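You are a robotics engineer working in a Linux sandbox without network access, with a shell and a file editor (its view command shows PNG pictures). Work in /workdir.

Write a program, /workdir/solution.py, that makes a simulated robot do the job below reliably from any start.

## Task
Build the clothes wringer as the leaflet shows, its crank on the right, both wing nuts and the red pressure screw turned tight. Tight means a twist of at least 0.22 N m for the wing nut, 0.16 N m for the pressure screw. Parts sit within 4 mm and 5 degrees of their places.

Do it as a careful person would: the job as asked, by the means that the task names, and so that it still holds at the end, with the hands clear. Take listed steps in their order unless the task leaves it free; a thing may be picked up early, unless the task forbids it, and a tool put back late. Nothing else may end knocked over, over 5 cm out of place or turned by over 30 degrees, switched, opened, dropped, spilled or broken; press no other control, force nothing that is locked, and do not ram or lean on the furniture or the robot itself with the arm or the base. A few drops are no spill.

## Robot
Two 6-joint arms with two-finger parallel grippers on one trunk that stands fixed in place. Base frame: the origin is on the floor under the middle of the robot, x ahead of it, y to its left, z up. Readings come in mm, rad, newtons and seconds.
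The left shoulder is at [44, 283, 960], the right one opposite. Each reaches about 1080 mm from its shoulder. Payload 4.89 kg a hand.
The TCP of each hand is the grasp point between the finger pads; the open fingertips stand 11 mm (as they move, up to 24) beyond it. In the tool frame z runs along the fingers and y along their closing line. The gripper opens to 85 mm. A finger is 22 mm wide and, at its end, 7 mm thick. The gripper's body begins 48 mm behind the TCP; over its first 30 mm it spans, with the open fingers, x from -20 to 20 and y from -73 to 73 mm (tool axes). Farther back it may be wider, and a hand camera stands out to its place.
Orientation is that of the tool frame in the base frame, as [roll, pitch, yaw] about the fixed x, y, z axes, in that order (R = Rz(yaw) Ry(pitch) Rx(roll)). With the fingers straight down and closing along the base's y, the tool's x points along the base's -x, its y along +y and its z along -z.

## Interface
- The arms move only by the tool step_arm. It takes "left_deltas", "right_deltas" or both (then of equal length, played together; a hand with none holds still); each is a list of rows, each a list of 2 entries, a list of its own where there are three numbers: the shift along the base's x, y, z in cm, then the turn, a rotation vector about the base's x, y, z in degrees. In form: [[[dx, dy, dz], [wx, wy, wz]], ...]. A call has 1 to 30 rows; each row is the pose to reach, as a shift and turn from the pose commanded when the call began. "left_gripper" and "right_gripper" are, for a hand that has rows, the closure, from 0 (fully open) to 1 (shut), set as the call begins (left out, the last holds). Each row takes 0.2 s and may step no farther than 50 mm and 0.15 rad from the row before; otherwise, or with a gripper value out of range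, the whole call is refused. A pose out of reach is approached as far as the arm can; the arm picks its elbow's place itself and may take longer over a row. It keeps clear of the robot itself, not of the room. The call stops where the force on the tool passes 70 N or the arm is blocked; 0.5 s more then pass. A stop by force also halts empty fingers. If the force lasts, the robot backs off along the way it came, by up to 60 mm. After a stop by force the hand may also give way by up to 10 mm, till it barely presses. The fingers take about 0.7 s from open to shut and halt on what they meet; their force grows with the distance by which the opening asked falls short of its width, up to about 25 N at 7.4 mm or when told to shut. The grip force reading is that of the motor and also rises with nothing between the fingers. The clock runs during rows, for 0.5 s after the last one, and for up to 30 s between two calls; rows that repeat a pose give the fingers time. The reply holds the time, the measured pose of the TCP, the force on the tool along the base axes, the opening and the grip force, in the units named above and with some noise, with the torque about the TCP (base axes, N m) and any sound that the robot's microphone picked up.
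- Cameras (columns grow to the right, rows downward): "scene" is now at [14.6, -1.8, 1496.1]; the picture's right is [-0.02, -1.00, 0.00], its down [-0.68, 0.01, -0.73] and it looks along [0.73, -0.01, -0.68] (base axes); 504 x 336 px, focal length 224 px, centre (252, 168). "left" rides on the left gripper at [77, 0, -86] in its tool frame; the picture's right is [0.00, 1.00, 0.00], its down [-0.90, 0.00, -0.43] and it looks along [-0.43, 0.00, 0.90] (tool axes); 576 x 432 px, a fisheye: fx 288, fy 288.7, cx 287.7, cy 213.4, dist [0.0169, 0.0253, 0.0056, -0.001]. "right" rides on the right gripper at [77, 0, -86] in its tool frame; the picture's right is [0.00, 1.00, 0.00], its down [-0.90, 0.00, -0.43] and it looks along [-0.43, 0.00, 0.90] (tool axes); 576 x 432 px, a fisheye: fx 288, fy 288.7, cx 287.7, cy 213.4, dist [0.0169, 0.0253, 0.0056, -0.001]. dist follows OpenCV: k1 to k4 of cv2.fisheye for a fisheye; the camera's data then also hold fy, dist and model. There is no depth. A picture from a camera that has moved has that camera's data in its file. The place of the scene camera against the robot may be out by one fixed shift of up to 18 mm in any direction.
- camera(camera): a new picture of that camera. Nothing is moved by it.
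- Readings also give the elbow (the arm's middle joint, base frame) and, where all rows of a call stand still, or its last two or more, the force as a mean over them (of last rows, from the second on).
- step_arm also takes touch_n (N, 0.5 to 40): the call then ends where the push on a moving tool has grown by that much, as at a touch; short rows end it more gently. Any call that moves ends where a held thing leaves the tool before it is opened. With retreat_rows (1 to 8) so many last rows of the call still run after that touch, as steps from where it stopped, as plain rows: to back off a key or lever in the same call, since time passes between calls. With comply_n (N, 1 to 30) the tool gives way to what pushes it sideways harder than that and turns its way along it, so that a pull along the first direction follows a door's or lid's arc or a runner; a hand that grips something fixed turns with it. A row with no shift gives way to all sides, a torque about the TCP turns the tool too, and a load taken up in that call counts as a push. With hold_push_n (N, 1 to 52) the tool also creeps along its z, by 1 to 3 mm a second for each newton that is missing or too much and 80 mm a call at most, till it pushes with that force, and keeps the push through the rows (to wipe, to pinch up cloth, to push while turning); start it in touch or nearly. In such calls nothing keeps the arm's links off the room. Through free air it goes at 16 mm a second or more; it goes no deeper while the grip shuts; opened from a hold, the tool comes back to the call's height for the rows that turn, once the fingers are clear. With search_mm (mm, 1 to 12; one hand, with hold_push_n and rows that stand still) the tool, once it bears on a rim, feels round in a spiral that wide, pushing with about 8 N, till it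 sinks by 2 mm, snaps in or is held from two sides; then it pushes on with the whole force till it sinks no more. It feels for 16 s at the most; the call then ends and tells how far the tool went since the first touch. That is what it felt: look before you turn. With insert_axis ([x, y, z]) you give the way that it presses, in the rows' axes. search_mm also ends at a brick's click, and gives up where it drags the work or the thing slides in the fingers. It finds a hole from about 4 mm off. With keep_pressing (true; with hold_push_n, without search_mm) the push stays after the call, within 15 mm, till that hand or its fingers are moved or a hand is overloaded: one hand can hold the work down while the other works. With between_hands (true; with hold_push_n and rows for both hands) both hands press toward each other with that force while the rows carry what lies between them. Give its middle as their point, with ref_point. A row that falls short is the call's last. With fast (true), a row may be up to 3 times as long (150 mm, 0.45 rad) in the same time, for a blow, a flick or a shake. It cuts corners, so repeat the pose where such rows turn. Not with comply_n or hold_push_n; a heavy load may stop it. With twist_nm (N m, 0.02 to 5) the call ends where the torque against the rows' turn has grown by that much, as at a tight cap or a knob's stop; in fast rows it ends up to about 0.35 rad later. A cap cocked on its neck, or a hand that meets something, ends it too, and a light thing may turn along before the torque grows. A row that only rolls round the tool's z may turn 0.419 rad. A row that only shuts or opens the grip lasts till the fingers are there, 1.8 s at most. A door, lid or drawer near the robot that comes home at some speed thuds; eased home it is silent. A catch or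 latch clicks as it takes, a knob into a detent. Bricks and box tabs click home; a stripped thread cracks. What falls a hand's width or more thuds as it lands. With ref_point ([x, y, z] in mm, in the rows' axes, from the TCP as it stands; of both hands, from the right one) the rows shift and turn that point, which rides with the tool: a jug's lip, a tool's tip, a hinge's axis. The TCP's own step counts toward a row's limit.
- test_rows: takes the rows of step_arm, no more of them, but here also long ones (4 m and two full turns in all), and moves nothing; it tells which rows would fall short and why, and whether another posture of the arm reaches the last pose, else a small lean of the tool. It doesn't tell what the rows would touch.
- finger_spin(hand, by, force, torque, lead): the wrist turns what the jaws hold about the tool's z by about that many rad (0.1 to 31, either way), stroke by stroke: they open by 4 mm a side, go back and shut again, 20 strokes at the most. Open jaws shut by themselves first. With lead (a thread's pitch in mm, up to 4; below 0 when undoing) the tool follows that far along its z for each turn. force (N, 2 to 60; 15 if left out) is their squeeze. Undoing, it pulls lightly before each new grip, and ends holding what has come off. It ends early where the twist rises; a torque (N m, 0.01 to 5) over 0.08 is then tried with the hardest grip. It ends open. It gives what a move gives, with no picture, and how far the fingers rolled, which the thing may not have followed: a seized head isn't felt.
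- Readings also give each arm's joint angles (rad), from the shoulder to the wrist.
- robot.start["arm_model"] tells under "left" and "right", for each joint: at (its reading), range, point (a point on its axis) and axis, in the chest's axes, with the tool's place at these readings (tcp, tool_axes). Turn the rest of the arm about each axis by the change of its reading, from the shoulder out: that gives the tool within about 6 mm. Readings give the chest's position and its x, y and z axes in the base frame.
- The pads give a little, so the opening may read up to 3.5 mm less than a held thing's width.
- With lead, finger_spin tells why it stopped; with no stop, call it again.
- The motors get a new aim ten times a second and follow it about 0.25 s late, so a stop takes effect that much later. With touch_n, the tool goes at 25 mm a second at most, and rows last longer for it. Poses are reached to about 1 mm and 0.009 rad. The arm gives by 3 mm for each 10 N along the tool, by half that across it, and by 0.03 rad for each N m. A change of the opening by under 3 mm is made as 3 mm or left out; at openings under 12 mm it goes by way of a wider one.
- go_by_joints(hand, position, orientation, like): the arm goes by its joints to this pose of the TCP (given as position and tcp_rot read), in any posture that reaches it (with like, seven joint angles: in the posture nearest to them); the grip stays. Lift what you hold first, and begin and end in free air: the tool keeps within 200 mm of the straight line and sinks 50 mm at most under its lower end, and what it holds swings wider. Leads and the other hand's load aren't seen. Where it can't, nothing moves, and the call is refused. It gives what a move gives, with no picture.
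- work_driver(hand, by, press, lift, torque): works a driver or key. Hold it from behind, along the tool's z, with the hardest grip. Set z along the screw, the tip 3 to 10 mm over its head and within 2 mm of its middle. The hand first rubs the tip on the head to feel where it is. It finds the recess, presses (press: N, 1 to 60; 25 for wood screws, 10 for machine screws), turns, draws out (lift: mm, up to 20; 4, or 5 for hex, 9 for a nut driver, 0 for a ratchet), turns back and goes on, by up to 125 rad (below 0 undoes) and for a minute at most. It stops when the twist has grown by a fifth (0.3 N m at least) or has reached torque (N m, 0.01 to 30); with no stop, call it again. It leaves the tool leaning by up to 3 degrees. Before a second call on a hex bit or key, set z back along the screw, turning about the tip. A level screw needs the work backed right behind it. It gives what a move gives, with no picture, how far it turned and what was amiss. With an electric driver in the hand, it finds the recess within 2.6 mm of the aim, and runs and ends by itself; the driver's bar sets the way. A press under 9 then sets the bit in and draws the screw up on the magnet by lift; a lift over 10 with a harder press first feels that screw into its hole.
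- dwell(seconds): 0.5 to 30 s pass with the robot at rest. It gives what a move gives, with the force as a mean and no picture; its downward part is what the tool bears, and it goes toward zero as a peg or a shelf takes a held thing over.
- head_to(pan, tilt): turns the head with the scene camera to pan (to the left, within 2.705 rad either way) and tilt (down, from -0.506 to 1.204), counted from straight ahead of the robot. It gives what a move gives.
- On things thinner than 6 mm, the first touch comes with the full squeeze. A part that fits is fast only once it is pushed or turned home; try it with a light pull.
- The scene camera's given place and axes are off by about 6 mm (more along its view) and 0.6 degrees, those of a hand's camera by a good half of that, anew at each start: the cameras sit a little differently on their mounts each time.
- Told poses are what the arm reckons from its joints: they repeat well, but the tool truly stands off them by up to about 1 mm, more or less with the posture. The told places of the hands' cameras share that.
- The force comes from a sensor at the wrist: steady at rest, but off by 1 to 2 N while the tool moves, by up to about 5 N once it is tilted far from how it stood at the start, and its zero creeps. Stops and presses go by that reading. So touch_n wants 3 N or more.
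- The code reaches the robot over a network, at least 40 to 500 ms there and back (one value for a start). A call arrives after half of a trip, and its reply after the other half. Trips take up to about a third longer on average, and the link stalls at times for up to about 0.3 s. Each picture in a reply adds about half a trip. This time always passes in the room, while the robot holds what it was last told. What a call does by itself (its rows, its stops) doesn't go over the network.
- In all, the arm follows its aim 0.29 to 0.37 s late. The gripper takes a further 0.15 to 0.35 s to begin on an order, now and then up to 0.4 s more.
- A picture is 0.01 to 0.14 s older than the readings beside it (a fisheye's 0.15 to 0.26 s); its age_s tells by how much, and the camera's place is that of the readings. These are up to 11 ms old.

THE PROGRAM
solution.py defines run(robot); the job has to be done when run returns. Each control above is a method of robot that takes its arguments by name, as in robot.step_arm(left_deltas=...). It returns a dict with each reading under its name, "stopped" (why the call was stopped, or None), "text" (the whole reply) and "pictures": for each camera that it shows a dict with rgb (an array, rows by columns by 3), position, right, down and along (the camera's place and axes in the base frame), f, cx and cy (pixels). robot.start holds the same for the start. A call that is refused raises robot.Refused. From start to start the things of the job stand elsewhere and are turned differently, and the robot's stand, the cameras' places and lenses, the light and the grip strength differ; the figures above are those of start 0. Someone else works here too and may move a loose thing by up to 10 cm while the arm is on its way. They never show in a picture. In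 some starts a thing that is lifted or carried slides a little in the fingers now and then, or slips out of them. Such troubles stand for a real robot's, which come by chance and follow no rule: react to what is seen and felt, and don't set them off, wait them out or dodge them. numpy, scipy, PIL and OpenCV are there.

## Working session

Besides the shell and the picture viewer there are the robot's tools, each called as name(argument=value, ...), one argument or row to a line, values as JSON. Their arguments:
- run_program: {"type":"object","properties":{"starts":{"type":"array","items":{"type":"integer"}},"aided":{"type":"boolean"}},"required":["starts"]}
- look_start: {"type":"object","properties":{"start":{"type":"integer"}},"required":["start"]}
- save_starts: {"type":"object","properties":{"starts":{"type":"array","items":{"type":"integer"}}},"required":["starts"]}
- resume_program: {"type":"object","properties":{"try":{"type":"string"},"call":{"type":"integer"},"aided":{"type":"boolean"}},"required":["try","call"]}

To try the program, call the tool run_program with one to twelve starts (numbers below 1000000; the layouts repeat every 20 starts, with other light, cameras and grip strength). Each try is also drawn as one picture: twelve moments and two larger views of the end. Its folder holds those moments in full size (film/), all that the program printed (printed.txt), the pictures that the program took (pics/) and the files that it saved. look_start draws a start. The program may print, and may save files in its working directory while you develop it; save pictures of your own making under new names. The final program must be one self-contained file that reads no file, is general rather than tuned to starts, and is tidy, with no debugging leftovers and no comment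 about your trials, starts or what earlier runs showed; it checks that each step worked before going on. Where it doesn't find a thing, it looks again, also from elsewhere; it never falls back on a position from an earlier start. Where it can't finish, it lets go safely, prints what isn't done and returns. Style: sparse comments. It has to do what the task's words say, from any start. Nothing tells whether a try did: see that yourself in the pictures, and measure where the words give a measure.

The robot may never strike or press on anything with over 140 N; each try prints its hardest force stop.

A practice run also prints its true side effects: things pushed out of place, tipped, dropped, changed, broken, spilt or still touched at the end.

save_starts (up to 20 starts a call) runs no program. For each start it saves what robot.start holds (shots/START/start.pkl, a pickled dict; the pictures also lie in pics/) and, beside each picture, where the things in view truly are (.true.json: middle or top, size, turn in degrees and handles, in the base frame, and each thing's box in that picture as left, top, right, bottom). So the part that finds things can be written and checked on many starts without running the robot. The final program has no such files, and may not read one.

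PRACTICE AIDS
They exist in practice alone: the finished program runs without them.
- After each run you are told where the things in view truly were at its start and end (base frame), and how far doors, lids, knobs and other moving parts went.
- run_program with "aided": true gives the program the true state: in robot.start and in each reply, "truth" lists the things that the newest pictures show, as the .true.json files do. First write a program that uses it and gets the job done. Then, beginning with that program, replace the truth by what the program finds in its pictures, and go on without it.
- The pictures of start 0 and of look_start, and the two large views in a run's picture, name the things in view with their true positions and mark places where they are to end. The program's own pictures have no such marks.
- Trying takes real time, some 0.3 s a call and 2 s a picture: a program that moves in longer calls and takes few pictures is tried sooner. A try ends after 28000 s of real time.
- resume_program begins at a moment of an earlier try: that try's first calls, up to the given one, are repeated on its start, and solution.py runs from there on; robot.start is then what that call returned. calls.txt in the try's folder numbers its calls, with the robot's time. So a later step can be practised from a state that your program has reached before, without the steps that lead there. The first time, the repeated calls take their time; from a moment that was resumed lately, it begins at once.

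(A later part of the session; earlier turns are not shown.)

```bash
cd /workdir && cat tmp/w7.py; cat src/c_vision.py
```

```text
from w5 import *
def remeasure(kind,T0,views,others,board,new):
    own=views[0]; pad=own.tool@shift(z=fingertip(own.width)-8)
    def fitted(T):
        b=Body(kind.shape,T,(2,0.5,2,0.03,0.08,0.03),pad); fit([b],[v.but(play=(0.15,0.0005) if v.name==own.name else (1,0.002)) for v in views],others,(4,3,2,1.5)); return b
    first=fitted(T0)
    if first.support>0.6 and not new: return first
    across,tried=np.linspace(-10,10,11),[]; shifts=box(across,[0],across)@pad[:3,:3].T
    for degrees in np.arange(-30,31,2.5 if kind.long else 6):
        T=pad@ry(degrees)@inv(pad)@T0; sc=match(kind,T,views,board if new else None,others,shifts)-(0.012 if new else 0.004)*np.linalg.norm(shifts,axis=1)-abs(degrees)/500; tried.append((sc.max(),shift(*shifts[sc.argmax()])@T))
    bs=[first]+[fitted(T) for _,T in sorted(tried,key=lambda t:-t[0])[:2]]
    def merit(b):
        mm,dg=apart(b.T@inv(T0)@pad,pad)
        return b.support+match(kind,b.T,views,board,others)[0]-0.02*mm-dg/200 if new else b.support+0.04*(b is first)
    return max(bs,key=merit)
rng=np.random.default_rng(0); res={}
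for n in (50,41,42,45,48,51,57):
    run=f'023_start{n}'; S=pickle.load(open(f'/workdir/runs/{run}/shots.pkl','rb')); St=pickle.load(open(f'/workdir/runs/{run}/states.pkl','rb')); board=St[0]['board']; step=0
    for l in open(f'/workdir/runs/{run}/log.txt'):
        if '=== step' in l: step=int(l.split()[4])
        if ' measure ' not in l: continue
        k=int(l.split('#')[1].split()[0]); s=S[k]; kind=KN[s['bodies'][0][0]]; T0=s['bodies'][0][1]
        if n==50 and k not in (6,9,10): continue
        vs=views_of(s); own=vs[0]; pad=own.tool@shift(z=fingertip(own.width)-8)
        if n==50: T0=own.tool@shift(*-np.array((2,0.8,12.1) if k==6 else (5.3,0.7,10.1)))@inv(own.tool)@T0
        others=[(FRAME,St[step]['frame'])]+[(KN[nm].shape,T) for nm,T,seated in St[step]['parts'] if seated]
        for sh in (('old',1.5) if kind is PAN else ('-',)):
          if kind is PAN: PAN.shape=PAN.painted=shapes[sh]
          for trial in range(2):
            a=rng.uniform(0,6.3); T1=pad@shift(4*np.cos(a),0,4*np.sin(a))@ry(rng.choice((-8,8)))@inv(pad)@T0 if trial else T0
            for new in (0,1):
                b=remeasure(kind,T1,vs,others,board,new); d=np.linalg.norm(place(b.T,kind.shape.corners)-place(T0,kind.shape.corners),axis=1).max() if kind.painted is not RUBBER else np.linalg.norm(place(b.T,[(-99,0,0),(99,0,0)])-place(T0,[(-99,0,0),(99,0,0)]),axis=1).max()
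                res.setdefault((kind.name,sh,len(vs)>1),{}).setdefault((trial,new),[]).append(d)
                if n==50: print(k,sh,trial,new,'%.1f'%d,end=' | ')
print()
for key,r in sorted(res.items(),key=str): print(*key,len(r[0,0]),*['%s: %.1f/%d'%(k,np.median(v),(np.array(v)>4).sum()) for k,v in r.items()])
# ---------------------------------------------------------------- pictures and model fitting

MOUNT_PLAY = (3, 3, 5, 0.006, 0.006, 0.006)


def structure_tensor(rgb):
    """The colour structure tensor at twice the resolution, relative to the brightness."""
    enlarged = lambda plane: cv2.GaussianBlur(cv2.resize(np.float32(plane), None, fx=2, fy=2, interpolation=cv2.INTER_CUBIC), (0, 0), 1.1)
    light, sums = 0.4 * cv2.blur(enlarged(rgb.mean(2)), (9, 9)) + 50, [0, 0, 0]
    for plane in map(enlarged, cv2.split(rgb)):
        gx, gy = (cv2.Sobel(plane, -1, *k, scale=25) / light for k in ((1, 0), (0, 1)))
        sums = [total + product for total, product in zip(sums, (gx * gx, gx * gy, gy * gy))]
    return np.dstack([np.int16(np.clip(total / 3, -3e4, 3e4)) for total in sums])


class View:
    """One picture. hands: the opening and pose of its own hand and of the other one.
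    play: how far its camera may stand off its reckoned place, rest (mm, rad)."""

    def __init__(self, picture, name, mount, hands):
        axes = np.c_[picture["right"], picture["down"], picture["along"]]
        self.T = self.rest = pose(picture["position"], Rotation.from_matrix(axes).as_matrix()) @ mount
        self.name, self.play, (self.width, self.tool) = name, (0.25, 0.0006), hands[0]
        self.blockers = [(hand_shape(round(width)), T) for width, T in hands]
        self.focal = np.array([picture["f"], picture.get("fy", picture["f"])])
        self.centre = np.array([picture["cx"], picture["cy"]]) - 0.5
        self.lens = picture.get("dist")
        self.rgb = np.ascontiguousarray(picture["rgb"], np.uint8)
        self.size, self.colours, self.tensor = np.array(self.rgb.shape[1::-1]), None, structure_tensor(self.rgb)

    def but(self, **changes):
        twin = copy.copy(self)
        vars(twin).update(changes)
        return twin

    @property
    def eye(self):
        return self.T[:3, 3]

    def bent(self, angle):
        k, a2 = self.lens, angle * angle
        return 1 + a2 * (k[0] + a2 * (k[1] + a2 * (k[2] + a2 * k[3])))

    def project(self, points):
        p = (points - self.eye) @ self.T[:3, :3]
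        if self.lens is None:
            scale = 1 / np.maximum(p[..., 2], 1)
        else:
            r = np.hypot(p[..., 0], p[..., 1]) + 1e-9
            angle = np.minimum(np.arctan2(r, p[..., 2]), 1.5)
            scale = angle * self.bent(angle) / r
        return p[..., :2] * scale[..., None] * self.focal + self.centre

    def rays(self, pixels):
        xy = (np.asarray(pixels, float) - self.centre) / self.focal
        z = np.ones(xy.shape[:-1] + (1,))
        if self.lens is not None:
            angle = r = np.linalg.norm(xy, axis=-1, keepdims=True) + 1e-9
            for _ in range(8):
                angle = r / self.bent(angle)
            xy, z = xy * np.sin(angle) / r, np.cos(angle)
        return unit(np.concatenate([xy, z], -1) @ self.T[:3, :3].T)

    def on_level(self, pixels, z):
        rays = self.rays(pixels)
        return self.eye + rays * (z - self.eye[2]) / np.minimum(rays[..., 2:], -1e-3)

    def inside(self, pixels, margin=4):
        framed = np.all((pixels > margin) & (pixels < self.size - 1 - margin), -1)
        return framed & (np.linalg.norm(pixels - self.centre, axis=-1) < 0.56 * self.size[0])

    def open_to(self, points, others=()):
        """Which points are in the picture and not hidden by the hands or by the other bodies."""
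        free = self.inside(self.project(points))
        for shape, T in self.blockers + list(others):
            if free.any():
                back = inv(T)
                free[free] = ~shape.blocks(place(back, self.eye), place(back, points[free]))
        return free

    @cached_property
    def flow(self):
        """The blurred direction of the edges, as cosine and sine of the doubled angle."""
        xx, xy, yy = cv2.split(np.float32(cv2.resize(self.tensor, self.size, interpolation=cv2.INTER_AREA)))
        return cv2.GaussianBlur(np.dstack([xx - yy, 2 * xy]) / (xx + yy + 80)[..., None], (0, 0), 1.2)

    @cached_property
    def clear(self):
        """A mask, at a quarter of the resolution, of the pixels that no hand covers."""
        rows, columns = np.mgrid[2:self.size[1]:4, 2:self.size[0]:4]
        free = self.open_to(self.eye + 330 * self.rays(np.c_[columns.ravel(), rows.ravel()]))
        return cv2.erode(np.float32(free).reshape(rows.shape), None)

    def tints(self, board):
        """Red against green, green against blue and brightness, all relative to the parts board."""
        logs = np.log(cv2.GaussianBlur(np.float32(self.rgb), (0, 0), 0.8) + 6)
        spots = place(board, box(np.linspace(-215, 95, 24), np.linspace(-380, 380, 50), [0]))
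        pixels = self.project(spots[self.open_to(spots, [(FRAME, board)])])
        if len(pixels) < 20:
            return None
        tints = logs @ np.float32([[1, 0, 0.33], [-1, 1, 0.33], [0, -1, 0.33]])
        return tints - np.median(sample(tints, pixels), 0)

    def edge_strength(self, pixels, normals):
        xx, xy, yy = np.moveaxis(sample(self.tensor, 2 * pixels + 0.5), -1, 0)
        across = xx * normals[..., 0] ** 2 + 2 * xy * normals[..., 0] * normals[..., 1] + yy * normals[..., 1] ** 2
        return np.sqrt(np.maximum(across - 1.5 * (xx + yy - across), 0))

    def edges_of(self, shape, T, others=()):
        """The visible edge points of a body: their index, place, pixel and normal in the picture."""
        index = shape.seen_edges(place(inv(T), self.eye))
        points = place(T, shape.points[index])
        free = self.open_to(points, others)
        index, points = index[free], points[free]
        pixels = self.project(points)
        run = self.project(points + 0.5 * shape.tangents[index] @ T[:3, :3].T) - pixels
        length = np.linalg.norm(run, axis=1)
        keep = length > 0.3 * 0.5 * self.focal[0] / np.linalg.norm(points - self.eye, axis=1)
        normals = run[keep, ::-1] * (1, -1) / length[keep, None]
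        return index[keep], points[keep], pixels[keep], normals


def sample(image, pixels):
    flat = pixels.reshape(-1, 2).astype(np.float32)
    padded = np.pad(flat, ((0, -len(flat) % 256 + 256), (0, 0))).reshape(-1, 256, 2)
    values = cv2.remap(image, padded, None, cv2.INTER_LINEAR, borderMode=cv2.BORDER_REPLICATE)
    return np.float32(values).reshape(len(padded) * 256, -1)[:len(flat)].reshape(pixels.shape[:-1] + image.shape[2:])


def find_edges(view, pixels, normals, reach):
    """For each point, the offset along its normal to the likeliest edge, and that edge's weight."""
    steps = np.arange(-reach - 0.5, reach + 0.6, 0.5)
    g = view.edge_strength(pixels[:, None] + steps[:, None] * normals[:, None], normals[:, None])
    before, here, after = g[:, :-2], g[:, 1:-1], g[:, 2:]
    merit = (here >= before) * (here > after) * here / (here + 12) * np.exp(-(steps[1:-1] / reach) ** 2)
    best = (np.arange(len(g)), merit.argmax(1))
    a, b, c = before[best], here[best], after[best]
    offsets = steps[1:-1][best[1]] + 0.25 * (a - c) / np.minimum(a - 2 * b + c, -1e-6)
    found = merit[best] > 0
    return np.where(found, offsets, 0), found * b * b / (b * b + 25)


class Body:
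    """A shape being fitted. spread: how far it may lie from T (three shifts, three turns), reckoned at the pose about."""

    def __init__(self, shape, T, spread, about=None, views=None, weights=1.0):
        self.shape, self.T, self.prior, self.views, self.shares = shape, T, T, views, shape.shares * weights
        about = shift(*T[:3, 3]) if about is None else about
        lever = np.eye(6)
        lever[:3, 3:] = np.cross(np.eye(3), about[:3, 3] - T[:3, 3]).T
        self.stiffness = np.kron(np.eye(2), about[:3, :3]).T @ lever / np.array(spread, float)[:, None]
        self.support, self.count, self.doubt = 0.0, 0.0, np.full(6, np.inf)


def fit(bodies, views, others=(), reaches=(5, 3, 2, 1.5), mounts=False):
    """Moves the bodies, and within their play the cameras, until the model's edges lie on the pictures' edges."""
    names = sorted({v.name for v in views}) if mounts else []
    count = 6 * (len(bodies) + len(views) + len(names))
    block = lambda k: slice(6 * k, 6 * k + 6)
    lead, x = 6 * len(bodies), np.zeros(count)
    x[lead:lead + 6 * len(views)] = np.ravel([difference(inv(v.rest) @ v.T, np.eye(4)) for v in views])
    stiff = 1 / np.r_[np.repeat([v.play for v in views], 3), MOUNT_PLAY * len(names)]
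    for reach in np.repeat(reaches, 2):
        rows, misses, weights, owners = [], [], [], []
        for j, view in enumerate(views):
            shown = [b for b in bodies if b.views is None or view in b.views]
            for body in shown:
                i = bodies.index(body)
                around = [(b.shape, b.T) for b in shown if b is not body] + list(others)
                index, points, pixels, normals = view.edges_of(body.shape, body.T, around)
                if not len(index):
                    continue
                offsets, weight = find_edges(view, pixels, normals, reach)
                g = np.stack([((view.project(points + 0.1 * e) - pixels) * normals).sum(1) for e in np.eye(3)], 1) / 0.1
                J = np.zeros((len(index), count))
                J[:, block(i)] = np.c_[g, np.cross(points - body.T[:3, 3], g)]
                R = view.T[:3, :3]
                J[:, block(len(bodies) + j)] = -np.c_[g @ R, np.cross(points - view.eye, g) @ R]
                if mounts:
                    J[:, block(len(bodies) + len(views) + names.index(view.name))] = J[:, block(len(bodies) + j)]
                share = body.shares[index]
                rows.append(J)
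                misses.append(offsets)
                weights.append(weight * share)
                owners.append(np.c_[np.full(len(index), i), share])
        if not rows:
            break
        J, miss, weight, owner = np.vstack(rows), np.concatenate(misses), np.concatenate(weights), np.vstack(owners)
        H0, pull = np.zeros((count, count)), np.zeros(count)
        H0[lead:, lead:], pull[lead:] = np.diag(stiff ** 2), -stiff ** 2 * x[lead:]
        for i, body in enumerate(bodies):
            H0[block(i), block(i)] = body.stiffness.T @ body.stiffness
            pull[block(i)] = H0[block(i), block(i)] @ difference(body.prior, body.T)
        d = np.zeros(count)
        for scale in (reach, reach / 2, reach / 3, reach / 3):
            w = weight / (1 + ((miss - J @ d) / scale) ** 2) ** 2
            H = (J.T * w) @ J + H0
            d = np.linalg.solve(H, J.T @ (w * miss) + pull)
        x += d
        doubt = np.sqrt(np.diag(np.linalg.inv(H)))
        for i, body in enumerate(bodies):
            mine = owner[:, 0] == i
            body.T, body.doubt, body.count = nudged(body.T, d[block(i)]), doubt[block(i)], owner[mine, 1].sum()
            body.support = (weight * np.exp(-((miss - J @ d) / 0.9) ** 2))[mine].sum() / max(body.count, 1)
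        for j, view in enumerate(views):
            own = x[block(len(bodies) + j)]
            if mounts:
                own = own + x[block(len(bodies) + len(views) + names.index(view.name))]
            view.T = view.rest @ nudged(np.eye(4), own)
    return {name: nudged(np.eye(4), x[block(len(bodies) + len(views) + k)]) for k, name in enumerate(names)}
```

```bash
cd /workdir && cat src/e_search.py; cat src/b_shapes.py
```

```text
# ---------------------------------------------------------------- finding things

# For each colour, the middle and the spread of its tints.
TINTS = {"board": ((0.01, 0.01, -0.03), (0.035, 0.05, 0.2)), "shade": ((-0.05, -0.05, -0.55), (0.05, 0.08, 0.35)),
         "table": ((-0.39, -0.25, 0.4), (0.035, 0.035, 0.3)), "pale": ((-0.04, 0.04, 0.38), (0.04, 0.06, 0.17)),
         "walnut": ((0.14, -0.02, -0.7), (0.09, 0.12, 0.45)), "brass": ((0.03, 0.7, -0.45), (0.13, 0.28, 0.5)),
         "red": ((0.67, -0.25, -0.25), (0.15, 0.1, 0.4)), "steel": ((-0.22, -0.31, 0.1), (0.055, 0.07, 0.45)),
         "white": ((-0.22, -0.27, 0.68), (0.03, 0.04, 0.15)), "slate": ((-0.29, -0.36, -0.18), (0.04, 0.05, 0.22)),
         "navy": ((-0.31, -0.48, -0.75), (0.07, 0.1, 0.4)), "green": ((-0.68, -0.12, -0.4), (0.13, 0.06, 0.3))}


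def colour_map(view, board, colour):
    """For each pixel, the chance in 255 that it shows this colour; None where the view shows too little of the board."""
    if view.colours is None:
        view.colours, tints = {}, view.tints(board)
        if tints is not None:
            likely = {name: (1 + (((tints - np.float32(middle)) / np.float32(spread)) ** 2).sum(2) / 4) ** -3.5
                      / np.float32(np.prod(spread)) for name, (middle, spread) in TINTS.items()}
            total, greys = sum(likely.values()) + 0.3, likely["white"] + likely["slate"] + likely["navy"]
            view.colours = {name: np.uint8(255 * np.minimum(likely[name] / (total - greys * (name == "steel")), 1)) for name in TINTS}
    return view.colours.get(colour)


def match(kind, T, views, board, others, shifts=np.zeros((1, 3))):
    """How well the part's edges and outline agree with the pictures at T, for each of the shifts."""
    total, weight, back = np.zeros(len(shifts)), 1e-6, inv(T)
    for view in views:
        index, points, pixels, normals = view.edges_of(kind.shape, T, others)
        trust = len(index) / (len(index) + 12)
        some = slice(None, None, len(index) // 90 + 1)
        index, points, pixels, normals = index[some], points[some], pixels[some], normals[some]
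        if len(index) < 8:
            continue
        moved = view.project(points + shifts[:, None])
        doubled = np.c_[normals[:, 0] ** 2 - normals[:, 1] ** 2, 2 * normals[:, 0] * normals[:, 1]]
        score = (sample(view.flow, moved) * doubled).sum(2) @ kind.shape.shares[index] / kind.shape.shares[index].sum()
        if board is not None and colour_map(view, board, kind.colour) is not None:
            aside = np.vstack([-2.5 * normals, 2.5 * normals])
            ends, eye = place(back, view.eye + view.rays(np.tile(pixels, (2, 1)) + aside)), place(back, view.eye)
            outer = ~kind.shape.blocks(eye, ends, True)
            for painted, colour in [(kind.painted, kind.colour), *kind.trim]:
                inner = painted.blocks(eye, ends, True)
                contrast = inner / (inner.sum() + 2) - outer / (outer.sum() + 2)
                score += sample(colour_map(view, board, colour), np.tile(moved, (1, 2, 1)) + aside) @ contrast / 510
        nearness = trust / np.linalg.norm(points.mean(0) - view.eye)
        total, weight = total + nearness * trust * score, weight + nearness
    return total / weight


def leanings(middle, board):
    """Level, and tipped over the edges of the board that are near."""
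    x, y, _ = place(inv(board), middle)
    edges = [(x - BOARD_FRONT, -EX), (105 - x, EX), (390 - y, EY), (390 + y, -EY)]
    near = [board[:3, :3] @ out for inward, out in edges if -32 < inward < 8]
    return [np.eye(4)] + [turn(np.cross(EZ, out), degrees) for out in near for degrees in (12, 25)]


def sunken(kind, T, board):
    """How far a part at this pose reaches into the board or the table."""
    points = place(inv(board) @ T, kind.shape.points)
    on_board = (points[:, 0] > BOARD_FRONT + 1.5) & (points[:, 0] < 105) & (np.abs(points[:, 1]) < 388.5)
    return np.max(np.where(on_board, 0, -BOARD_THICKNESS) - points[:, 2])


def resting(kind, R, middle, board):
    """The pose with this attitude that has its middle over the given point and lies on the board or the table."""
    T = pose(np.zeros(3), R[:3, :3])
    T[:3, 3] = middle - place(T, kind.painted.middle)
    return shift(z=sunken(kind, T, board)) @ T


def refine(kind, T, views, others=(), reaches=(5, 3, 2, 1.5), spread=(6, 6, 6, 0.12, 0.12, 0.2)):
    body = Body(kind.shape, T, spread)
    fit([body], [view.but() for view in views], others, reaches)
    return body


def footprint(shape, T, points):
    """Which of the points lie straight under or over the shape."""
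    middle, back = place(T, shape.middle), inv(T)
    under = np.abs(points - middle)[:, :2].max(1) < np.linalg.norm(shape.half)
    under[under] = shape.blocks(place(back, middle + 1e4 * EZ), place(back, points[under]), True)
    return under


def mosaic(views, board, grid, colours):
    """How much of these colours the pictures show at the points of the grid; near and steep views count most."""
    total, weight = np.zeros(len(grid)), 0.02
    for view in views:
        if colour_map(view, board, colours[0]) is not None:
            sight, pixels = view.eye - grid, view.project(grid)
            w = (300 * sight[:, 2] / (sight * sight).sum(1)) ** 2 * sample(view.clear, pixels / 4 - 0.4) * view.inside(pixels)
            total, weight = total + w * sum(sample(colour_map(view, board, c), pixels) for c in colours) / 255, weight + w
    return np.float32(total / weight)


def headings(kind, rest, step):
    return range(0, 180 if len(kind.twins) > 1 and abs(rest[2, 2]) > 0.99 else 360, step)


def seeds(kind, views, board, known, empty):
    """Yields the likeliest places and headings of a part, from the pictures laid over each other on the table."""
    step = 3
    xs, ys = np.arange(-320, 200, step), np.arange(-620, 620, step)
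    grid = place(board, box(xs, ys, [0]))
    taken = np.any([footprint(shape, T, grid) for shape, T in known], 0).reshape(len(xs), -1)
    taken = cv2.dilate(np.float32(taken), np.ones((3, 3)))
    ground = mosaic(views, board, grid, ["board", "shade", "table", "pale"]).reshape(taken.shape)
    ground = np.maximum(ground, 0.8 * taken)
    reach = int(np.linalg.norm(kind.shape.half) / step) + 6
    cells = np.arange(-reach, reach + 1) * step
    mean = lambda image, kernel: cv2.filter2D(image, -1, kernel / kernel.sum(), borderType=cv2.BORDER_REPLICATE)
    best, labels = np.full(taken.shape, -1.0), np.zeros(taken.shape + (2,))
    for rest, credit in zip(kind.rests[:1 if kind.long and kind is not SPRING else 2], (1, 0.8 if kind.long else 1)):
        lying = rest @ shift(*-kind.painted.middle)
        height = -place(lying, kind.shape.corners)[:, 2].min()
        evidence = mosaic(views, board, grid + height * EZ, [kind.colour]).reshape(taken.shape) * (1 - taken)
        outline = np.float32(footprint(kind.painted, lying, box(cells, cells, [0]))).reshape(len(cells), -1)
        for degrees in headings(kind, rest, 3) if kind is SPRING else range(0, 180, 3 if kind.long else 30):
            inner = cv2.warpAffine(outline, cv2.getRotationMatrix2D((reach, reach), degrees, 1), outline.shape)
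            outer = cv2.dilate(inner, np.ones((9, 9))) - cv2.dilate(inner, np.ones((3, 3)))
            stands_out = mean(evidence, inner) - 0.8 * mean(evidence, outer)
            scores = credit * stands_out * np.abs(mean(ground, outer)) ** (0.5 if kind.long else 2)
            labels[scores > best], best = (height, heading(board) + degrees), np.maximum(scores, best)
    while True:
        i, j = np.unravel_index(best.argmax(), best.shape)
        height, yaw = labels[i, j]
        spot = place(board, (xs[i], ys[j], height))
        if all(np.linalg.norm((spot - other)[:2]) > kind.painted.half[0] / 2 + 8 for other in empty):
            yield best[i, j], spot, yaw
        claim = (4 * kind.painted.half[0] / step, 20) if kind.long else (16, 16)
        cv2.ellipse(best, ((int(j), int(i)), claim, float(heading(board) - yaw + 90)), -1, -1)


def best_views(views, point, others, count):
    views = [view for view in views if view.open_to(point[None] + 12 * EZ, others)[0]]
    return sorted(views, key=lambda view: np.sum((view.eye - point) ** 2) ** 1.5 / max(view.eye[2] - point[2], 1) ** 0.5)[:count]


def polish(kind, T, views, board, others):
    """Fits a part that lies near T; returns how well it then agrees with the pictures, and its pose."""
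    body = refine(kind, T, views, others, (6, 3, 2) if kind.long else (3, 2))
    if kind.long:
        shifts = np.outer(np.arange(-24, 25, 1.5), body.T[:3, 0])
        best = shifts[match(kind, body.T, views, board, others, shifts).argmax()]
        body = refine(kind, shift(*best) @ body.T, views, others, (3, 2))
    solid = [(shape, at) for shape, at in others if shape is not FIXTURES]
    buried = clearance(carried(body.T, kind.shape.spheres * (1, 1, 1, 0)), solid, 0)[0] < -4
    shown, whole = (sum(len(view.edges_of(kind.shape, body.T, hiders)[0]) for view in views) for hiders in (others, ()))
    score = match(kind, body.T, views, board, others)[0] + body.support * body.count / (body.count + 30)
    return score * min(1, 1.5 * shown / max(whole, 1)) - buried, body.T


def usual_attitudes(kind, spot, yaw, board):
    """Pairs of a penalty and an attitude in which the part can lie on level ground, and the shifts to try with them."""
    attitudes, across = [], np.linspace(-7.5, 7.5, 7)
    for k, rest in enumerate(kind.rests):
        if kind.long:
            attitudes += [(0.06 * (k > 0) + abs(roll) / 400, rz(yaw + half) @ rx(roll) @ rest) for half in headings(kind, rest, 180)
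                          for roll in ((0,) if kind.painted is RUBBER else (0, -16, 16))]
        else:
            attitudes += [(0.06 * (k > 0), lean @ rz(degrees) @ rest) for lean in leanings(spot, board)
                          for degrees in headings(kind, rest, 15)]
    return attitudes, box(across, across, (-2, 3, 8) if kind.long else (-6, -2, 2))


def odd_attitudes(kind, spot, yaw, board):
    """The same for a part that has fallen, and may be propped up on something."""
    if kind.long:
        across = np.linspace(-14, 14, 9)
        return ([(0, rz(yaw + half) @ ry(pitch) @ rx(roll)) for half in headings(kind, np.eye(4), 180) for pitch in (-12, -6, 0, 6, 12)
                 for roll in range(0, 360, 360 if kind is ROLLER else 22)], box(across, across, (0, 8, 18, 30)))
    across = np.linspace(-7.5, 7.5, 7)
    return [(0, pose(R=R)) for R in Rotation.random(700, 0).as_matrix()], box(across, across, (-2, 3, 9))


def examine(kind, spot, yaw, views, board, others, thorough=False):
    """Tries the attitudes that a part may have at a spot; returns the best one's score and pose."""
    views, tried = best_views(views, spot, others, 5 if kind.long else 3), []
    attitudes, shifts = (odd_attitudes if thorough else usual_attitudes)(kind, spot, yaw, board)
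    for odd, R in attitudes:
        T = resting(kind, R, spot, board)
        scores = match(kind, T, views, board, others, shifts)
        tried.append((scores.max() - odd, odd, shift(*shifts[scores.argmax()]) @ T))
    tried.sort(key=lambda t: -t[0])
    fitted = [(odd, *polish(kind, T, views, board, others)) for _, odd, T in tried[:(3 if kind.long else 8) * (1 + thorough)]]
    return max(fitted, key=lambda f: f[1] - 2 * f[0])[1:]


def better(first, second, margin=0.06):
    return second if second[0] > first[0] + margin else first


def identify(kinds, views, board, known, wanted=None, empty=()):
    """Finds parts of one colour anywhere on the table, the wanted kind also in odd attitudes and away from
    the empty places; returns a score and a pose for each."""
    count = len(kinds) + (4 if not kinds[0].long else 1 + (wanted in kinds))
    spots = list(itertools.islice(seeds(kinds[0], views, board, known, empty if wanted in kinds else ()), count))
    spots = [s for k, s in enumerate(spots) if k < len(kinds) or s[0] > 0.5 * spots[len(kinds) - 1][0]]
    others = known + [(FIXTURES, board)]
    found = {kind: [examine(kind, spot, yaw, views, board, others) for _, spot, yaw in spots] for kind in set(kinds)}
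    if wanted in kinds and max(score for score, _ in found[wanted]) < 0.9:
        found[wanted] = [better(usual, examine(wanted, spot, yaw, views, board, others, True))
                         for usual, (_, spot, yaw) in zip(found[wanted], spots)]

    def merit(order):
        middles = [place(found[kind][k][1], kind.painted.middle) for kind, k in zip(kinds, order)]
        twice = len(middles) > 1 and np.linalg.norm(middles[0] - middles[1]) < 15
        return sum(found[kind][k][0] + spots[k][0] for kind, k in zip(kinds, order)) - twice

    return [found[kind][k] for kind, k in zip(kinds, max(itertools.permutations(range(len(spots)), len(kinds)), key=merit))]


def find_frame(views):
    """Finds the frame by its two green posts; returns it as a fitted body."""
    step, up = 5, np.outer(np.arange(60, 175, 14), EZ)
    xs, ys = np.arange(500, 1150, step), np.arange(-480, 480, step)
    greens = [cv2.GaussianBlur(np.log((view.rgb[..., 1] + 6.0) / (view.rgb[..., 0] + 6.0)), (0, 0), 1.5) for view in views]
    options = []
    for z in range(720, 790, 10):
        feet = box(xs, ys, [z])
        posts = sum(np.clip(sample(np.float32(green), view.project(feet[:, None] + up)), -0.3, 0.8).mean(1)
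                    for view, green in zip(views, greens))
        posts = cv2.blur(np.float32(posts).reshape(len(xs), -1), (3, 5))
        posts -= cv2.blur(posts, (15, 15))
        for yaw in range(-40, 41, 2):
            i, j = np.round(place(rz(yaw), (0, POST_Y / step, 0))[:2]).astype(int)
            pairs = np.minimum(np.roll(posts, (i, j), (0, 1)), np.roll(posts, (-i, -j), (0, 1)))
            i, j = np.unravel_index(pairs.argmax(), pairs.shape)
            options.append((pairs.max(), shift(xs[i], ys[j], z) @ rz(yaw)))
    options.sort(key=lambda option: -option[0])
    across, bodies = np.linspace(-15, 15, 11), []
    for _, T in options[:6]:
        shifts = box(across, across, (-12, -6, 0, 6, 12))
        T = shift(*shifts[match(STAND, T, views, None, (), shifts).argmax()]) @ T
        bodies.append(Body(FRAME, T, (10, 10, 10, 0.002, 0.002, 0.1)))
        fit(bodies[-1:], [view.but(play=(3, 0.006)) for view in views], reaches=(8, 5, 3, 2))
    return max(bodies, key=lambda body: body.support)


def calibrate(frame, views):
    """Finds the frame's pose and each camera's place on its mount, from pictures of the frame and the pads."""
    body = Body(FRAME, frame, (8, 8, 5, 0.002, 0.002, 0.03), views=views)
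    mounts, across = {view.name: np.eye(4) for view in views}, np.linspace(-16, 16, 17)
    for view in views:
        shifts = box(across, across, [0]) @ view.T[:3, :3].T
        scores = match(STAND, frame, [view], None, (), shifts) - 0.002 * np.linalg.norm(shifts, axis=1)
        view.T = shift(*-shifts[scores.argmax()]) @ view.T
    for play, reaches in (((5, 0.004), (4, 3)), ((1, 0.002), (4, 3)), ((0.4, 0.001), (6, 4, 3)), ((0.4, 0.001), (2, 1.5))):
        pads = []
        for view in views:
            view.play = play
            if play[0] < 1:
                bare = view.but(T=view.rest, blockers=[], play=(1e-3, 1e-6))
                pads.append(Body(pads_shape(view.width), view.tool, [0.15] * 3 + [1e-3] * 3, views=[bare]))
        found = fit([body] + pads, views + [pad.views[0] for pad in pads], reaches=reaches, mounts=True)
        mounts = {name: mounts[name] @ found[name] for name in mounts}
        for view in views:
            view.rest = view.rest @ found[view.name]
    return body, mounts


# ---------------------------------------------------------------- the wringer, its parts and the hand
# Frame axes: origin under the middle of the base, x away from the robot, y to the left.
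# Long parts lie along their own x; a bearing's x is its axle, a nut's or screw's x runs through its wings.

POST_Y, POST_TOP, STUD_X, STUD_TOP, PEG_X, PEG_TOP, SLOT_FLOOR = 110, 178, 14, 212, -42, 112, 70
BOARD_THICKNESS, BOARD_FRONT = 9, -225
CRANK_ARM = box((131, 139), (-9, 9), (-70, 9))


def frame_shape():
    faces = (POST_Y - 8, POST_Y + 8)
    prong = prism([(8, SLOT_FLOOR), (19.3, SLOT_FLOOR), (19.3, POST_TOP), (10, POST_TOP), (8, 174)], 1, faces)
    post = [prism([(-56, 20), (56, 20), (56, 25.5), (19.3, 50), (-19.3, 50), (-56, 25.5)], 1, faces),
            box((-19.3, 19.3), faces, (50, SLOT_FLOOR)), *mirrored(0, prong),
            prism([(-19.3, 64), (-19.3, 94), (-66.5, 94), (-66.5, 88)], 1, faces),
            rod(2, [(94, 4), (PEG_TOP - 2, 4), (PEG_TOP, 2.5)], (PEG_X, POST_Y), 12)]
    studs = [rod(2, [(POST_TOP, 3), (STUD_TOP - 2, 3), (STUD_TOP, 2)], (-s * STUD_X, s * POST_Y), 12) for s in (1, -1)]
    ribs = mirrored(0, box((31, 37), (-68, 68), (20, 24)))
    return Shape([box((-66, 66), (-128, 128), (0, 20)), *mirrored(1, *post), *ribs, *studs], 4)


def bearing_shape(back, groove, chamfer, mouth, half_groove, half_mouth):
    horn = [(half_groove, groove), (12.85, groove), (12.85, mouth), (half_mouth, mouth), (half_groove, chamfer)]
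    flange = [box((8.8, 12.6), (-12.85, 12.85), (back, groove)), *mirrored(1, prism(horn, 0, (8.8, 12.6)))]
    walls = mirrored(1, box((-8.8, 8.8), (half_groove, 6.9), (groove, mouth)))
    return Shape([box((-8.8, 8.8), (-6.9, 6.9), (back, groove)), *walls, *mirrored(0, *flange)], 1.5)


def roller_shape(crank):
    solids = [rod(0, [(-78.2, 17), (-76.2, 19), (76.2, 19), (78.2, 17)], sides=32),
              rod(0, [(-94.5, 7.3), (94.5, 7.3)], sides=16),
              rod(0, [(-126, 4.2), (131 if crank else 126, 4.2)], sides=12)]
    if crank:
        solids += [CRANK_ARM, rod(0, [(139, 5.5), (171, 11), (181, 10), (185, 7)], (0, -62), 16)]
    return Shape(solids, 4)


def spring_shape():
    arch = [(0, 17.2), (24, 16.1), (48, 12.7), (100, 0), (120, 0)]
    leaves = [prism([a, b, (b[0], b[1] + t), (a[0], a[1] + t)], 1, (-6.7, 6.7))
              for a, b, t in zip(arch, arch[1:], (6, 6, 3, 3))]
    return Shape(mirrored(0, *leaves, box((120, 128), (-12, 12), (0, 3)))
                 + [box((-7.5, 7.5), (-7.4, 7.4), (16, 23.5))], 3)


def bar_shape():
    holes = [(s * POST_Y, s * STUD_X, z, 3.75, up) for s in (1, -1) for z, up in ((0, -1), (20, 1))]
    return Shape([box((-128, 128), (-24, 24), (0, 20))], 4, holes + [(0, 0, 20, 12, 1), (0, 0, 20, 5.5, 1)])


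def feed_shape():
    holes = [(s * POST_Y, 4.3, z, 4.7, up) for s in (1, -1) for z, up in ((0, -1), (8.7, 1))]
    return Shape([box((-125.5, 125.5), (-23, 22.4), (0, 8.7)), box((-125.5, 125.5), (-23, -12.5), (8.7, 20.4))], 4, holes)


def pan_shape():
    arc = np.radians([0, 30, 60, 90])
    outline = [(a * (x - 6 + 6 * np.cos(t)), b * (y - 6 + 6 * np.sin(t)), z)
               for x, y, z in ((98.7, 28.6, 15), (96, 26.5, 0)) for a in (1, -1) for b in (1, -1) for t in arc]
    return Shape([np.array(outline)], 4)


def nut_shape():
    wing = [(5.5, 2.1), (7.8, 2.1), (19.1, 10.9), (18.7, 15.8), (17.75, 19.8), (12.7, 21.1), (9.7, 18.5), (5.9, 8.55)]
    return Shape([rod(2, [(0, 7.5), (8.3, 7.5)], sides=16), *mirrored(0, prism(wing, 1, (-2, 2)))], 1.5,
                 [(0, 0, 0, 3.2, -1), (0, 0, 8.3, 3.2, 1)])


def screw_shape():
    ball = rod(0, [(3 * np.sin(a), 3 * np.cos(a)) for a in np.radians([-75, -45, -15, 15, 45, 75])], sides=12)
    handle = (box((-22.1, 22.1), (-3, 3), (42.5, 48.5))[:, None] + ball).reshape(-1, 3)
    return Shape([rod(2, [(0, 4.2), (1, 4.8), (35, 4.8)], sides=12), rod(2, [(35, 8.8), (52.4, 8.8)], sides=16),
                  handle[ConvexHull(handle).vertices]], 2)


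def fixtures_shape():
    """The rests, cradles, block and pegs of the parts board."""
    rests = [box((x - 4, x + 4), (y - 21, y + 21), (0, 7)) for x in (-26, -155) for y in (195, -347)]
    cradles = [box((x + d - 5, x + d + 5), (y - 14, y + 14), (0, 26))
               for x, y in ((-86, 274), (-90, -205)) for d in (-86, 86)]
    pegs = [box((-182.3, -177.7), (y - 2.3, y + 2.3), (0, 8)) for y in (20, -40)]
    return Shape([*rests, *cradles, *pegs, box((40, 60), (-252, -242), (0, 15)),
                  box((-195, -165), (-125, -95), (0, 40))], 4)


FRAME = frame_shape()
FIXTURES = fixtures_shape()
BOARD = Shape([box((BOARD_FRONT, 105), (-390, 390), (-BOARD_THICKNESS, 0))], 8)
TABLE = Shape([box((-290, 600), (-1100, 700), (-70, -BOARD_THICKNESS))], 2000)
KEEP_OUT = Shape([box((112, 600), (-1100, -60), (-10, 135)), box((175, 600), (-1100, 500), (-10, 275))], 2000)
LAYER = Shape([box((-280, 130), (-480, 480), (-BOARD_THICKNESS, 30))], 2000)
TRUNK = Shape([box((-300, 50), (-90, 90), (0, 1600)), box((-300, 190), (-520, 520), (0, 860))], 2000)


def fingertip(width):
    """How far beyond the TCP the fingertips stand at this opening."""
    return np.sqrt(57.5 ** 2 - (width / 2 - 5.7) ** 2) - 33


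def pads_shape(width):
    a, t = width / 2, fingertip(width)
    outline = [(s * (5 + 6 * np.cos(k)), t - 6 + 6 * np.sin(k)) for s in (1, -1) for k in np.linspace(0, np.pi / 2, 5)]
    outline += [(11, t - 37.5), (-11, t - 37.5)]
    rubber = prism(np.multiply(outline, (0.98, 1)), 1, (a, a + 1.4))
    return Shape(mirrored(1, rubber, prism(outline, 1, (a + 1.4, a + 6.5))), 2)


@lru_cache(None)
def hand_shape(width):
    """What a hand hides from a camera."""
    a, t = width / 2, fingertip(width)
    finger = [box((-12, 12), (a - 0.5, a + 7.5), (t - 38, t + 1)),
              prism([(a + 6, t - 6), (a + 12, t - 7), (a + 16, t - 36), (a + 6, t - 38)], 0, (-9, 9)),
              prism([(a, t - 44), (a + 8, t - 37), (a + 33, t - 45), (70, -75), (62, -95), (6, -80)], 0, (-21, 21))]
    return Shape(mirrored(1, *finger) + [box((-22, 22), (-30, 30), (-100, -47)),
                                         rod(2, [(-300, 39), (-98, 39)], sides=8)], 2000)


def beads(a, b, radius, spacing=1.0):
    count = int(np.linalg.norm(np.subtract(a, b)) / (radius * spacing)) + 2
    return np.c_[np.linspace(a, b, count), np.full(count, radius)]


@lru_cache(None)
def hand_spheres(width):
    a, t = width / 2, fingertip(width)
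    swing = np.arcsin(np.clip((a - 5.7) / 57.5, -1, 1))
    knuckle = (30.6 + 31.7 * np.cos(0.6 - swing), -83 + 31.7 * np.sin(0.6 - swing))
    finger = [beads((x, a + 3.25, t - start), (x, a + 3.25, t - 34), 3.25, 1.7)
              for x, start in ((-7.6, 5), (-2.7, 3.25), (2.7, 3.25), (7.6, 5))]
    finger += [beads((x, a + 7.5, t - 11), (x, a + 10, t - 36), 4, 1.6) for x in (-4, 4)]
    for x in (-1, 0, 1):
        finger += [beads((8 * x, a + 7, t - 44), (13 * x, 12.7, -77), 7, 1.5),
                   beads((8 * x, a + 25, t - 50), (13 * x, *knuckle), 7.5, 1.5),
                   beads((8 * x, a + 12, t - 44), (8 * x, a + 18, t - 46), 7)[1:2]]
    finger = np.vstack(finger)
    ring = [(25 * np.cos(k), 25 * np.sin(k), -113, 15) for k in np.arange(8) * np.pi / 4]
    palm = [(x, y, z, 12) for x in (-9, 9) for y, z in ((-12, -60), (0, -59), (12, -60), (-32, -82), (32, -82))]
    camera = [(82, 0, -97, 19), (58, 0, -111, 12), (-37, 0, -92, 20), (-37, 0, -106, 20), (0, 0, -85, 24)]
    return np.vstack([finger, finger * (1, -1, 1, 1), ring, palm, camera, beads((0, 0, -135), (0, 0, -262), 41, 0.7)])
```

```bash
cd /workdir && cat tmp/w8.py; cat tmp/t5.py; cat tmp/w1.py; cat dev/tl.py; cat dev/sb.sh; python3 dev/tl.py 023_start41 0 2000 | head -80
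```

```text
from w1 import *
import time
run='023_start42'; job=restore(run,42,10); sh=pickle.load(open(f'/workdir/runs/{run}/shots.pkl','rb'))
p=job.parts[10] if job.parts[9].seated else job.parts[9]
print([ (q.kind.name[:4],np.round(place(inv(job.board),q.middle))) for q in job.parts if not q.seated])
for k in (55,63,67,71,73):
    p.T=sh[k]['bodies'][0][1]; print(k,np.round((inv(job.board)@p.T)[:3],2).tolist(),'sunk %.1f'%sunken(NUT,p.T,job.board))
    p.T=shift(z=np.clip(sunken(NUT,p.T,job.board),0,4))@p.T
    P=Planner(job,p); good=[(s.cost,s) for v in P.starts.values() for s in v if np.isfinite(s.cost)]
    print(len(P.starts),len(good),sorted({(s.grasp.width,round(slope(s.grasp.T[:3,2],-EZ))) for _,s in good}))
    t=time.time(); how,pl=P.plan(NUT.seats[1]); print(how,pl.cost,time.time()-t)
from p1 import *
import solution as S, os
os.chdir('/workdir/tmp')
def build(n,F,upto=12):
    c0=cell_of(n); c=S.Builder(S.Counted(F(n,S))); c.frame,c.board=c0.frame,c0.board; S.NOW[:]='wing nut',c
    for kind in S.LEAFLET:
        for k,seat in enumerate(kind.seats):
            p=S.Part(kind); c.parts.append(p)
            if len(c.parts)<=upto: p.T=c.frame@seat; p.seat=seat
            else: p.T=[q.T for q in c0.parts if q.kind.name==kind.name][k]
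    return c
if __name__=='__main__':
  class F(fake.Fake):
    turned=0
    def step_arm(s,**a):
        y={h:s.r[h+'_tcp_rot'] for h in('left','right')}; r=fake.Fake.step_arm(s,**a)
        for h in('left','right'):
            r[h+'_gripper_width']=max(r[h+'_gripper_width'],15); shut=r[h+'_gripper_width']<16
            if shut: s.turned-=np.degrees((Rotation.from_euler('xyz',r[h+'_tcp_rot'])*Rotation.from_euler('xyz',y[h]).inv()).as_rotvec()[2])
            r[h+'_wrist_torque']=[0,0,shut*min(0.03+max(0,s.turned-2160)*0.011,0.9)]
            if shut and 'twist_nm' in a and s.turned>2175: r['stopped']='asked'
        return r
  for n in range(20):
    c=build(n,F); out=[]
    for k in (9,10,11):
        try: w=S.Wrench(c,c.parts[k]); out.append('%s%.0f/%d'%(w.arm.name[0],slope(w.hold[:3,2],-EZ),w.length))
        except S.Setback: out.append('NONE')
    print(n,*out,end=' | ')
  print()
  c=build(11,F); S.LOG.clear()
  for a in c.arms: c.park(a)
  c.read_wings=lambda *a:8; c.refind_frame=lambda:0
  c.tighten(c.parts[9]); print(len(S.LOG),c.robot.r.turned,*S.LOG[:5],*S.LOG[-7:],sep='\n')
  for n,k in ((11,3),(5,8),(11,9)):
    c=build(n,F,k); S.LOG.clear(); p=c.parts[k]; c.refind_frame=lambda:0
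    for a in c.arms: c.park(a)
    how,pl=S.Planner(c,p).plan(p.kind.seats[0]); arm=pl.first.arm; c.travel(arm,S.shift(z=55)@pl.first.tool); arm.load,arm.grip=p,S.inv(pl.first.grasp.T); c.follow(arm,[arm.T],pl.first.grasp.width)
    c.measure(arm,[c.view(arm)]); arm.grip=S.inv(pl.first.grasp.T); p.T=arm.T@arm.grip; c.measure=lambda *a:c.frame
    for _ in range(2):
        if arm.load:
            try: c.step(p.kind,p.kind.seats[0])
            except S.Setback as e: print('SB',e)
    print(*[l[:90] for l in S.LOG[-4:]],sep='\n')
  c=build(11,F,11); S.LOG.clear()
  for a in c.arms: c.park(a)
  t=time.time()
  try: c.find(S.SCREW,S.SCREW.seats[0])
  except S.Setback as e: print('SB',e)
  print(time.time()-t,*[l[:90] for l in S.LOG[-3:]],sep='\n')
import sys,glob,json,pickle; sys.path[:0]=['/workdir/dev','/workdir/tmp','/workdir']
import numpy as np, fake, solution as S
from solution import *
CAM=pose(LENS,np.c_[[0,1,0],unit([-0.9,0,-0.43]),unit([-0.43,0,0.9])])
KN={x.name:x for x in LEAFLET}
def restore(run,n,k=-1):
    St=pickle.load(open(f'/workdir/runs/{run}/states.pkl','rb'))[k]
    job=Builder(S.Counted(fake.Fake(n%20,S))); job.frame,job.board=St['frame'],St['board']
    for name,T,seated in St['parts']:
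        p=Part(KN[name]); p.T=T; p.seat=min(p.kind.seats,key=lambda s:misfit(p.kind,T,job.frame@s)[0]) if seated else None; job.parts.append(p)
    return job
def last_tool(run,name,upto=1e9):
    f=[f for f in sorted(glob.glob(f'/workdir/runs/{run}/pics/*_{name}.json')) if int(f.split('/')[-1].split('_')[0])<=upto][-1]; p=json.load(open(f))
    return pose(p['position'],np.c_[p['right'],p['down'],p['along']])@inv(CAM)
if __name__=='__main__':
  for n,w in ((45,64),(46,50),(57,50)):
    run=f'023_start{n}'; job=restore(run,n)
    for a in job.arms:
        a.T=last_tool(run,a.name); a.q=a.linkage.joints(a.T,0.3); a.width=85 if a.name=='left' else w
    for a in job.arms:
        sp=a.linkage.spheres(a.q,a.hand())
        print(n,a.name,np.round(place(inv(job.frame),a.T[:3,3])),np.round(a.q,2),[round(float(clearance(sp,[o],30)[0]),1) for o in job.surroundings(a)], job.path_to(a,a.home) is not None)
import sys,re
run,a,b=sys.argv[1],int(sys.argv[2]),int(sys.argv[3]); out=''
for l in open(f'/workdir/runs/{run}/log.txt'):
    w=l.split()
    if len(w)<3 or not w[0].isdigit() or not a<=int(w[0])<=b: continue
    v=re.findall(r'-?\d+\.?\d*',' '.join(w[3:])); f=lambda x:'%.0f'%float(x); t=lambda x:'%.0f'%(100*float(x))
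    if w[2]=='shut': out+='\n%s w%s(%s)%s'%(w[0],v[0][:4],','.join(map(f,v[1:4])),t(v[4]))
    elif w[2]=='turn': out+=' %s%s(%s)%s'%('T' if w[3]=='True' else 't',f(v[0]),','.join(map(f,v[1:4])),t(v[4]))
    elif w[2]=='probe': out+=' P%s'%t(v[0])
    elif w[2]!='loads': out+='\n'+l.strip()[:100]
print(out.replace('-0,','0,').replace('-0)','0)'))
#!/bin/bash
# sb.sh batch start.. : setbacks and oddities
b=$1; shift
for s in "$@"; do echo "== $s"; grep -E "setback|FAILED|lost|stock|anew|reply|short|no room" runs/${b}_start$s/log.txt | grep -v "torque grew\|push on\|asked\|left the tool" | sed -e 's/; the commanded pose is now the measured one//' -e 's/reply step_arm//' -e 's/-0\.0/0/g' -e 's/ T[0-9]*:/ T/' | cut -c1-${W:-125} | head -${N:-24}; done

26 52s === step 0 drip pan
31 94s close drip pan 1.49 (0.5 0.7) (-170.8 363.5 -0.9) 0.12
31 94s plan drip pan seat (1.9 left 15.1)
33 98s pregrasp 0.79 124.62 (0.1 0.2 -1.5 0.1 -0.5 -0.0) #0
39 109s grip 58.10 57.50 (-0.4 0.7 0.1)
41 111s measure 0.75 79.44 (1.7 0.1 1.3 -0.1 -1.1 -0.1) (0.3 0.2 0.4) #1
42 112s plan drip pan seat (1.0 left 15.0)
46 122s measure 0.75 183.68 (-1.2 -0.4 -1.3 -1.1 1.4 -0.4) (0.2 0.2 0.3) 0.54 773.10 (1.6 0.2 -0.1 0
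46 122s frame 0.55 1385.72 (0.7 0.3 0.3 -0.0 0.1 -0.2)
52 136s measure 0.63 384.50 (0.5 -0.0 -0.2 0.4 0.1 0.1) (0.2 0.2 0.3) 0.55 947.67 (0.3 0.9 0.7 0.0 -
56 142s   leg True (-0.7 -0.4 7.2) (-0.2 0.0 0.3)
57 144s   leg False (0.6 0.3 2.0) (1.0 0.0 3.9)
57 144s descend 0.74
61 149s confirm 0.80 256.93 (1.3 0.3) (0.2 0.1 -1.3 0.2 0.3 -0.0) #4
61 149s === step 1 wooden bearing
66 161s close wooden bearing 0.93 (0.8 1.0) (-119.9 140.0 -0.2) 1.02
66 161s plan wooden bearing seat (3.4 left 29.2)
68 166s pregrasp 0.49 181.92 (-0.2 0.2 -0.5 1.0 -0.2 -0.4) #5
74 177s grip 25.40 25.20 (1.4 0.8 1.2)
76 179s measure 0.56 160.64 (-0.3 -0.8 0.5 0.3 1.3 -0.0) (0.2 0.3 0.7) #6
77 180s plan wooden bearing seat (3.0 left 29.0)
82 197s measure 0.56 270.27 (0.6 0.6 -0.2 -0.3 -1.2 -0.2) (0.2 0.2 0.5) 0.61 170.65 (-0.0 0.6 -0.3 -
82 197s frame 0.59 1245.34 (-0.5 0.5 0.6 0.0 -0.1 -0.2)
88 210s measure 0.59 365.23 (-0.1 0.1 -0.2 -0.0 -0.3 0.0) (0.2 0.2 0.5) 0.59 253.02 (-0.4 0.4 -0.1 -
92 218s   leg False (0.0 0.0 80.3) (-0.1 0.1 0.2)
93 221s   leg False (0.1 -0.1 44.9) (-0.3 0.0 0.0)
94 224s   leg False (-0.1 -0.1 0.6) (-0.1 0.3 2.2)
94 224s descend -1.25
98 229s confirm 0.54 287.16 (1.6 0.9) (-0.6 0.2 -1.5 -0.1 0.5 0.7) #9
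98 229s === step 2 wooden bearing
103 242s close wooden bearing 1.08 (1.7 1.5) (-100.7 15.5 0.3) 1.60
103 242s plan wooden bearing seat (2.2 right 28.7)
106 253s pregrasp 0.56 273.53 (0.1 1.0 -1.0 1.9 -0.2 0.0) #10
112 263s grip 25.70 25.20 (0.0 0.2 1.3)
114 265s measure 0.53 221.24 (-1.9 0.1 0.4 1.2 -1.3 0.0) (0.3 0.7 0.4) #11
115 267s plan wooden bearing seat (1.0 right 29.0)
119 277s measure 0.60 300.81 (0.6 -1.0 -0.6 0.7 0.7 0.2) (0.4 0.2 0.3) 0.62 215.49 (0.5 -0.2 0.3 0.0
119 277s frame 0.60 1321.16 (0.2 0.3 0.4 0.1 0.1 0.1)
125 288s measure 0.57 445.54 (-0.5 0.3 0.3 -0.1 -0.1 -0.1) (0.4 0.2 0.3) 0.61 248.43 (0.9 -0.2 0.3 0
129 294s   leg True (0.7 -0.2 104.0) (-0.1 -0.6 0.0)
130 297s   leg False (0.4 -0.8 70.2) (3.7 -0.8 1.9)
131 300s   leg False (0.6 -0.6 34.3) (-0.4 0.0 0.9)
132 303s   leg False (0.9 -0.7 0.1) (-0.3 -0.6 0.6)
132 303s descend -1.58
136 308s confirm 0.49 300.47 (1.1 0.8) (-0.1 -0.3 -1.0 0.1 0.8 -0.3) #14
136 308s === step 3 crank roller
141 320s close crank roller 1.76 (0.6 3.2) (-86.4 -205.3 21.8) 88.21
141 320s plan crank roller seat (0.7 right 8.2)
143 326s pregrasp 0.68 204.55 (-0.2 0.0 0.5 0.5 -0.1 -0.1) #15
149 337s grip 37.10 38 (0.0 1.1 -0.2)
151 339s measure 0.69 84.34 (-0.1 -0.3 1.3 -0.2 0.4 -0.0) (0.2 0.2 0.4) #16
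152 340s plan crank roller seat (0.5 right 8.0)
156 352s measure 0.49 199.46 (-0.8 -0.5 -0.2 -0.3 -0.4 -0.1) (0.3 0.2 0.2) 0.55 368.10 (0.0 -0.5 -0.
156 352s frame 0.57 1505.19 (0.1 -0.2 -0.1 -0.0 0.0 0.2)
162 364s measure 0.60 491.75 (-0.5 -0.2 -0.4 1.9 0.2 0.1) (0.3 0.2 0.2) 0.48 326.68 (-0.2 -0.0 0.3 0
166 372s   leg False (-0.1 -0.3 67.3) (0.4 0.3 0.4)
167 374s   leg False (-0.1 -0.3 32.6) (0.3 0.0 0.6)
168 377s   leg False (-0.6 0.1 1.1) (0.5 0.5 4.9)
168 377s descend -0.78
173 383s confirm 0.62 322.87 (1.8 0.1) (-1.0 -0.8 -1.3 -0.1 1.2 0.0) #19
173 383s === step 4 plain roller
178 395s close plain roller 1.51 (0.4 12.0) (-86.1 274.5 22.7) 3.93
178 395s plan plain roller seat (1.0 left 3.9)
180 403s pregrasp 0.77 146.22 (-0.8 -0.1 0.8 -0.1 0.1 -0.1) #20
186 414s grip 37.10 38 (-0.4 3.3 0.8)
188 416s measure 0.70 92.70 (0.3 0.1 0.7 0.1 -0.1 -0.0) (0.2 0.2 0.3) #21
189 417s plan plain roller seat (0.7 left 3.8)
193 427s measure 0.48 171.58 (-0.3 0.2 0.3 0.1 0.3 -0.0) (0.2 0.2 0.3) 0.56 320.94 (0.4 1.1 0.3 -0.1
193 427s frame 0.62 1104.65 (-0.0 0.7 0.3 -0.1 0.1 0.0)
199 441s measure 0.53 357.45 (-0.2 -0.1 0.4 -0.1 -0.2 -0.0) (0.2 0.2 0.3) 0.52 409.96 (0.6 0.3 0.5 0
203 450s   leg False (0.4 0.1 30.2) (-0.1 -0.1 0.4)
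204 452s   leg False (0.3 0.2 0.4) (-0.5 0.4 1.0)
204 452s descend -1.33
209 457s confirm 0.52 304.80 (3.1 0.6) (2.4 1.6 -1.3 0.0 1.7 0.5) #24
209 457s === step 5 brass bearing
214 472s close brass bearing 1.11 (2.3 1.1) (-127.9 -106.5 0.1) 0.64
214 472s plan brass bearing seat (2.3 left 30.6)
217 483s pregrasp 0.60 160.11 (0.6 0.8 -0.8 0.0 -0.9 -0.4) #25
223 494s grip 25.70 25.20 (0.2 0.9 1.5)
```

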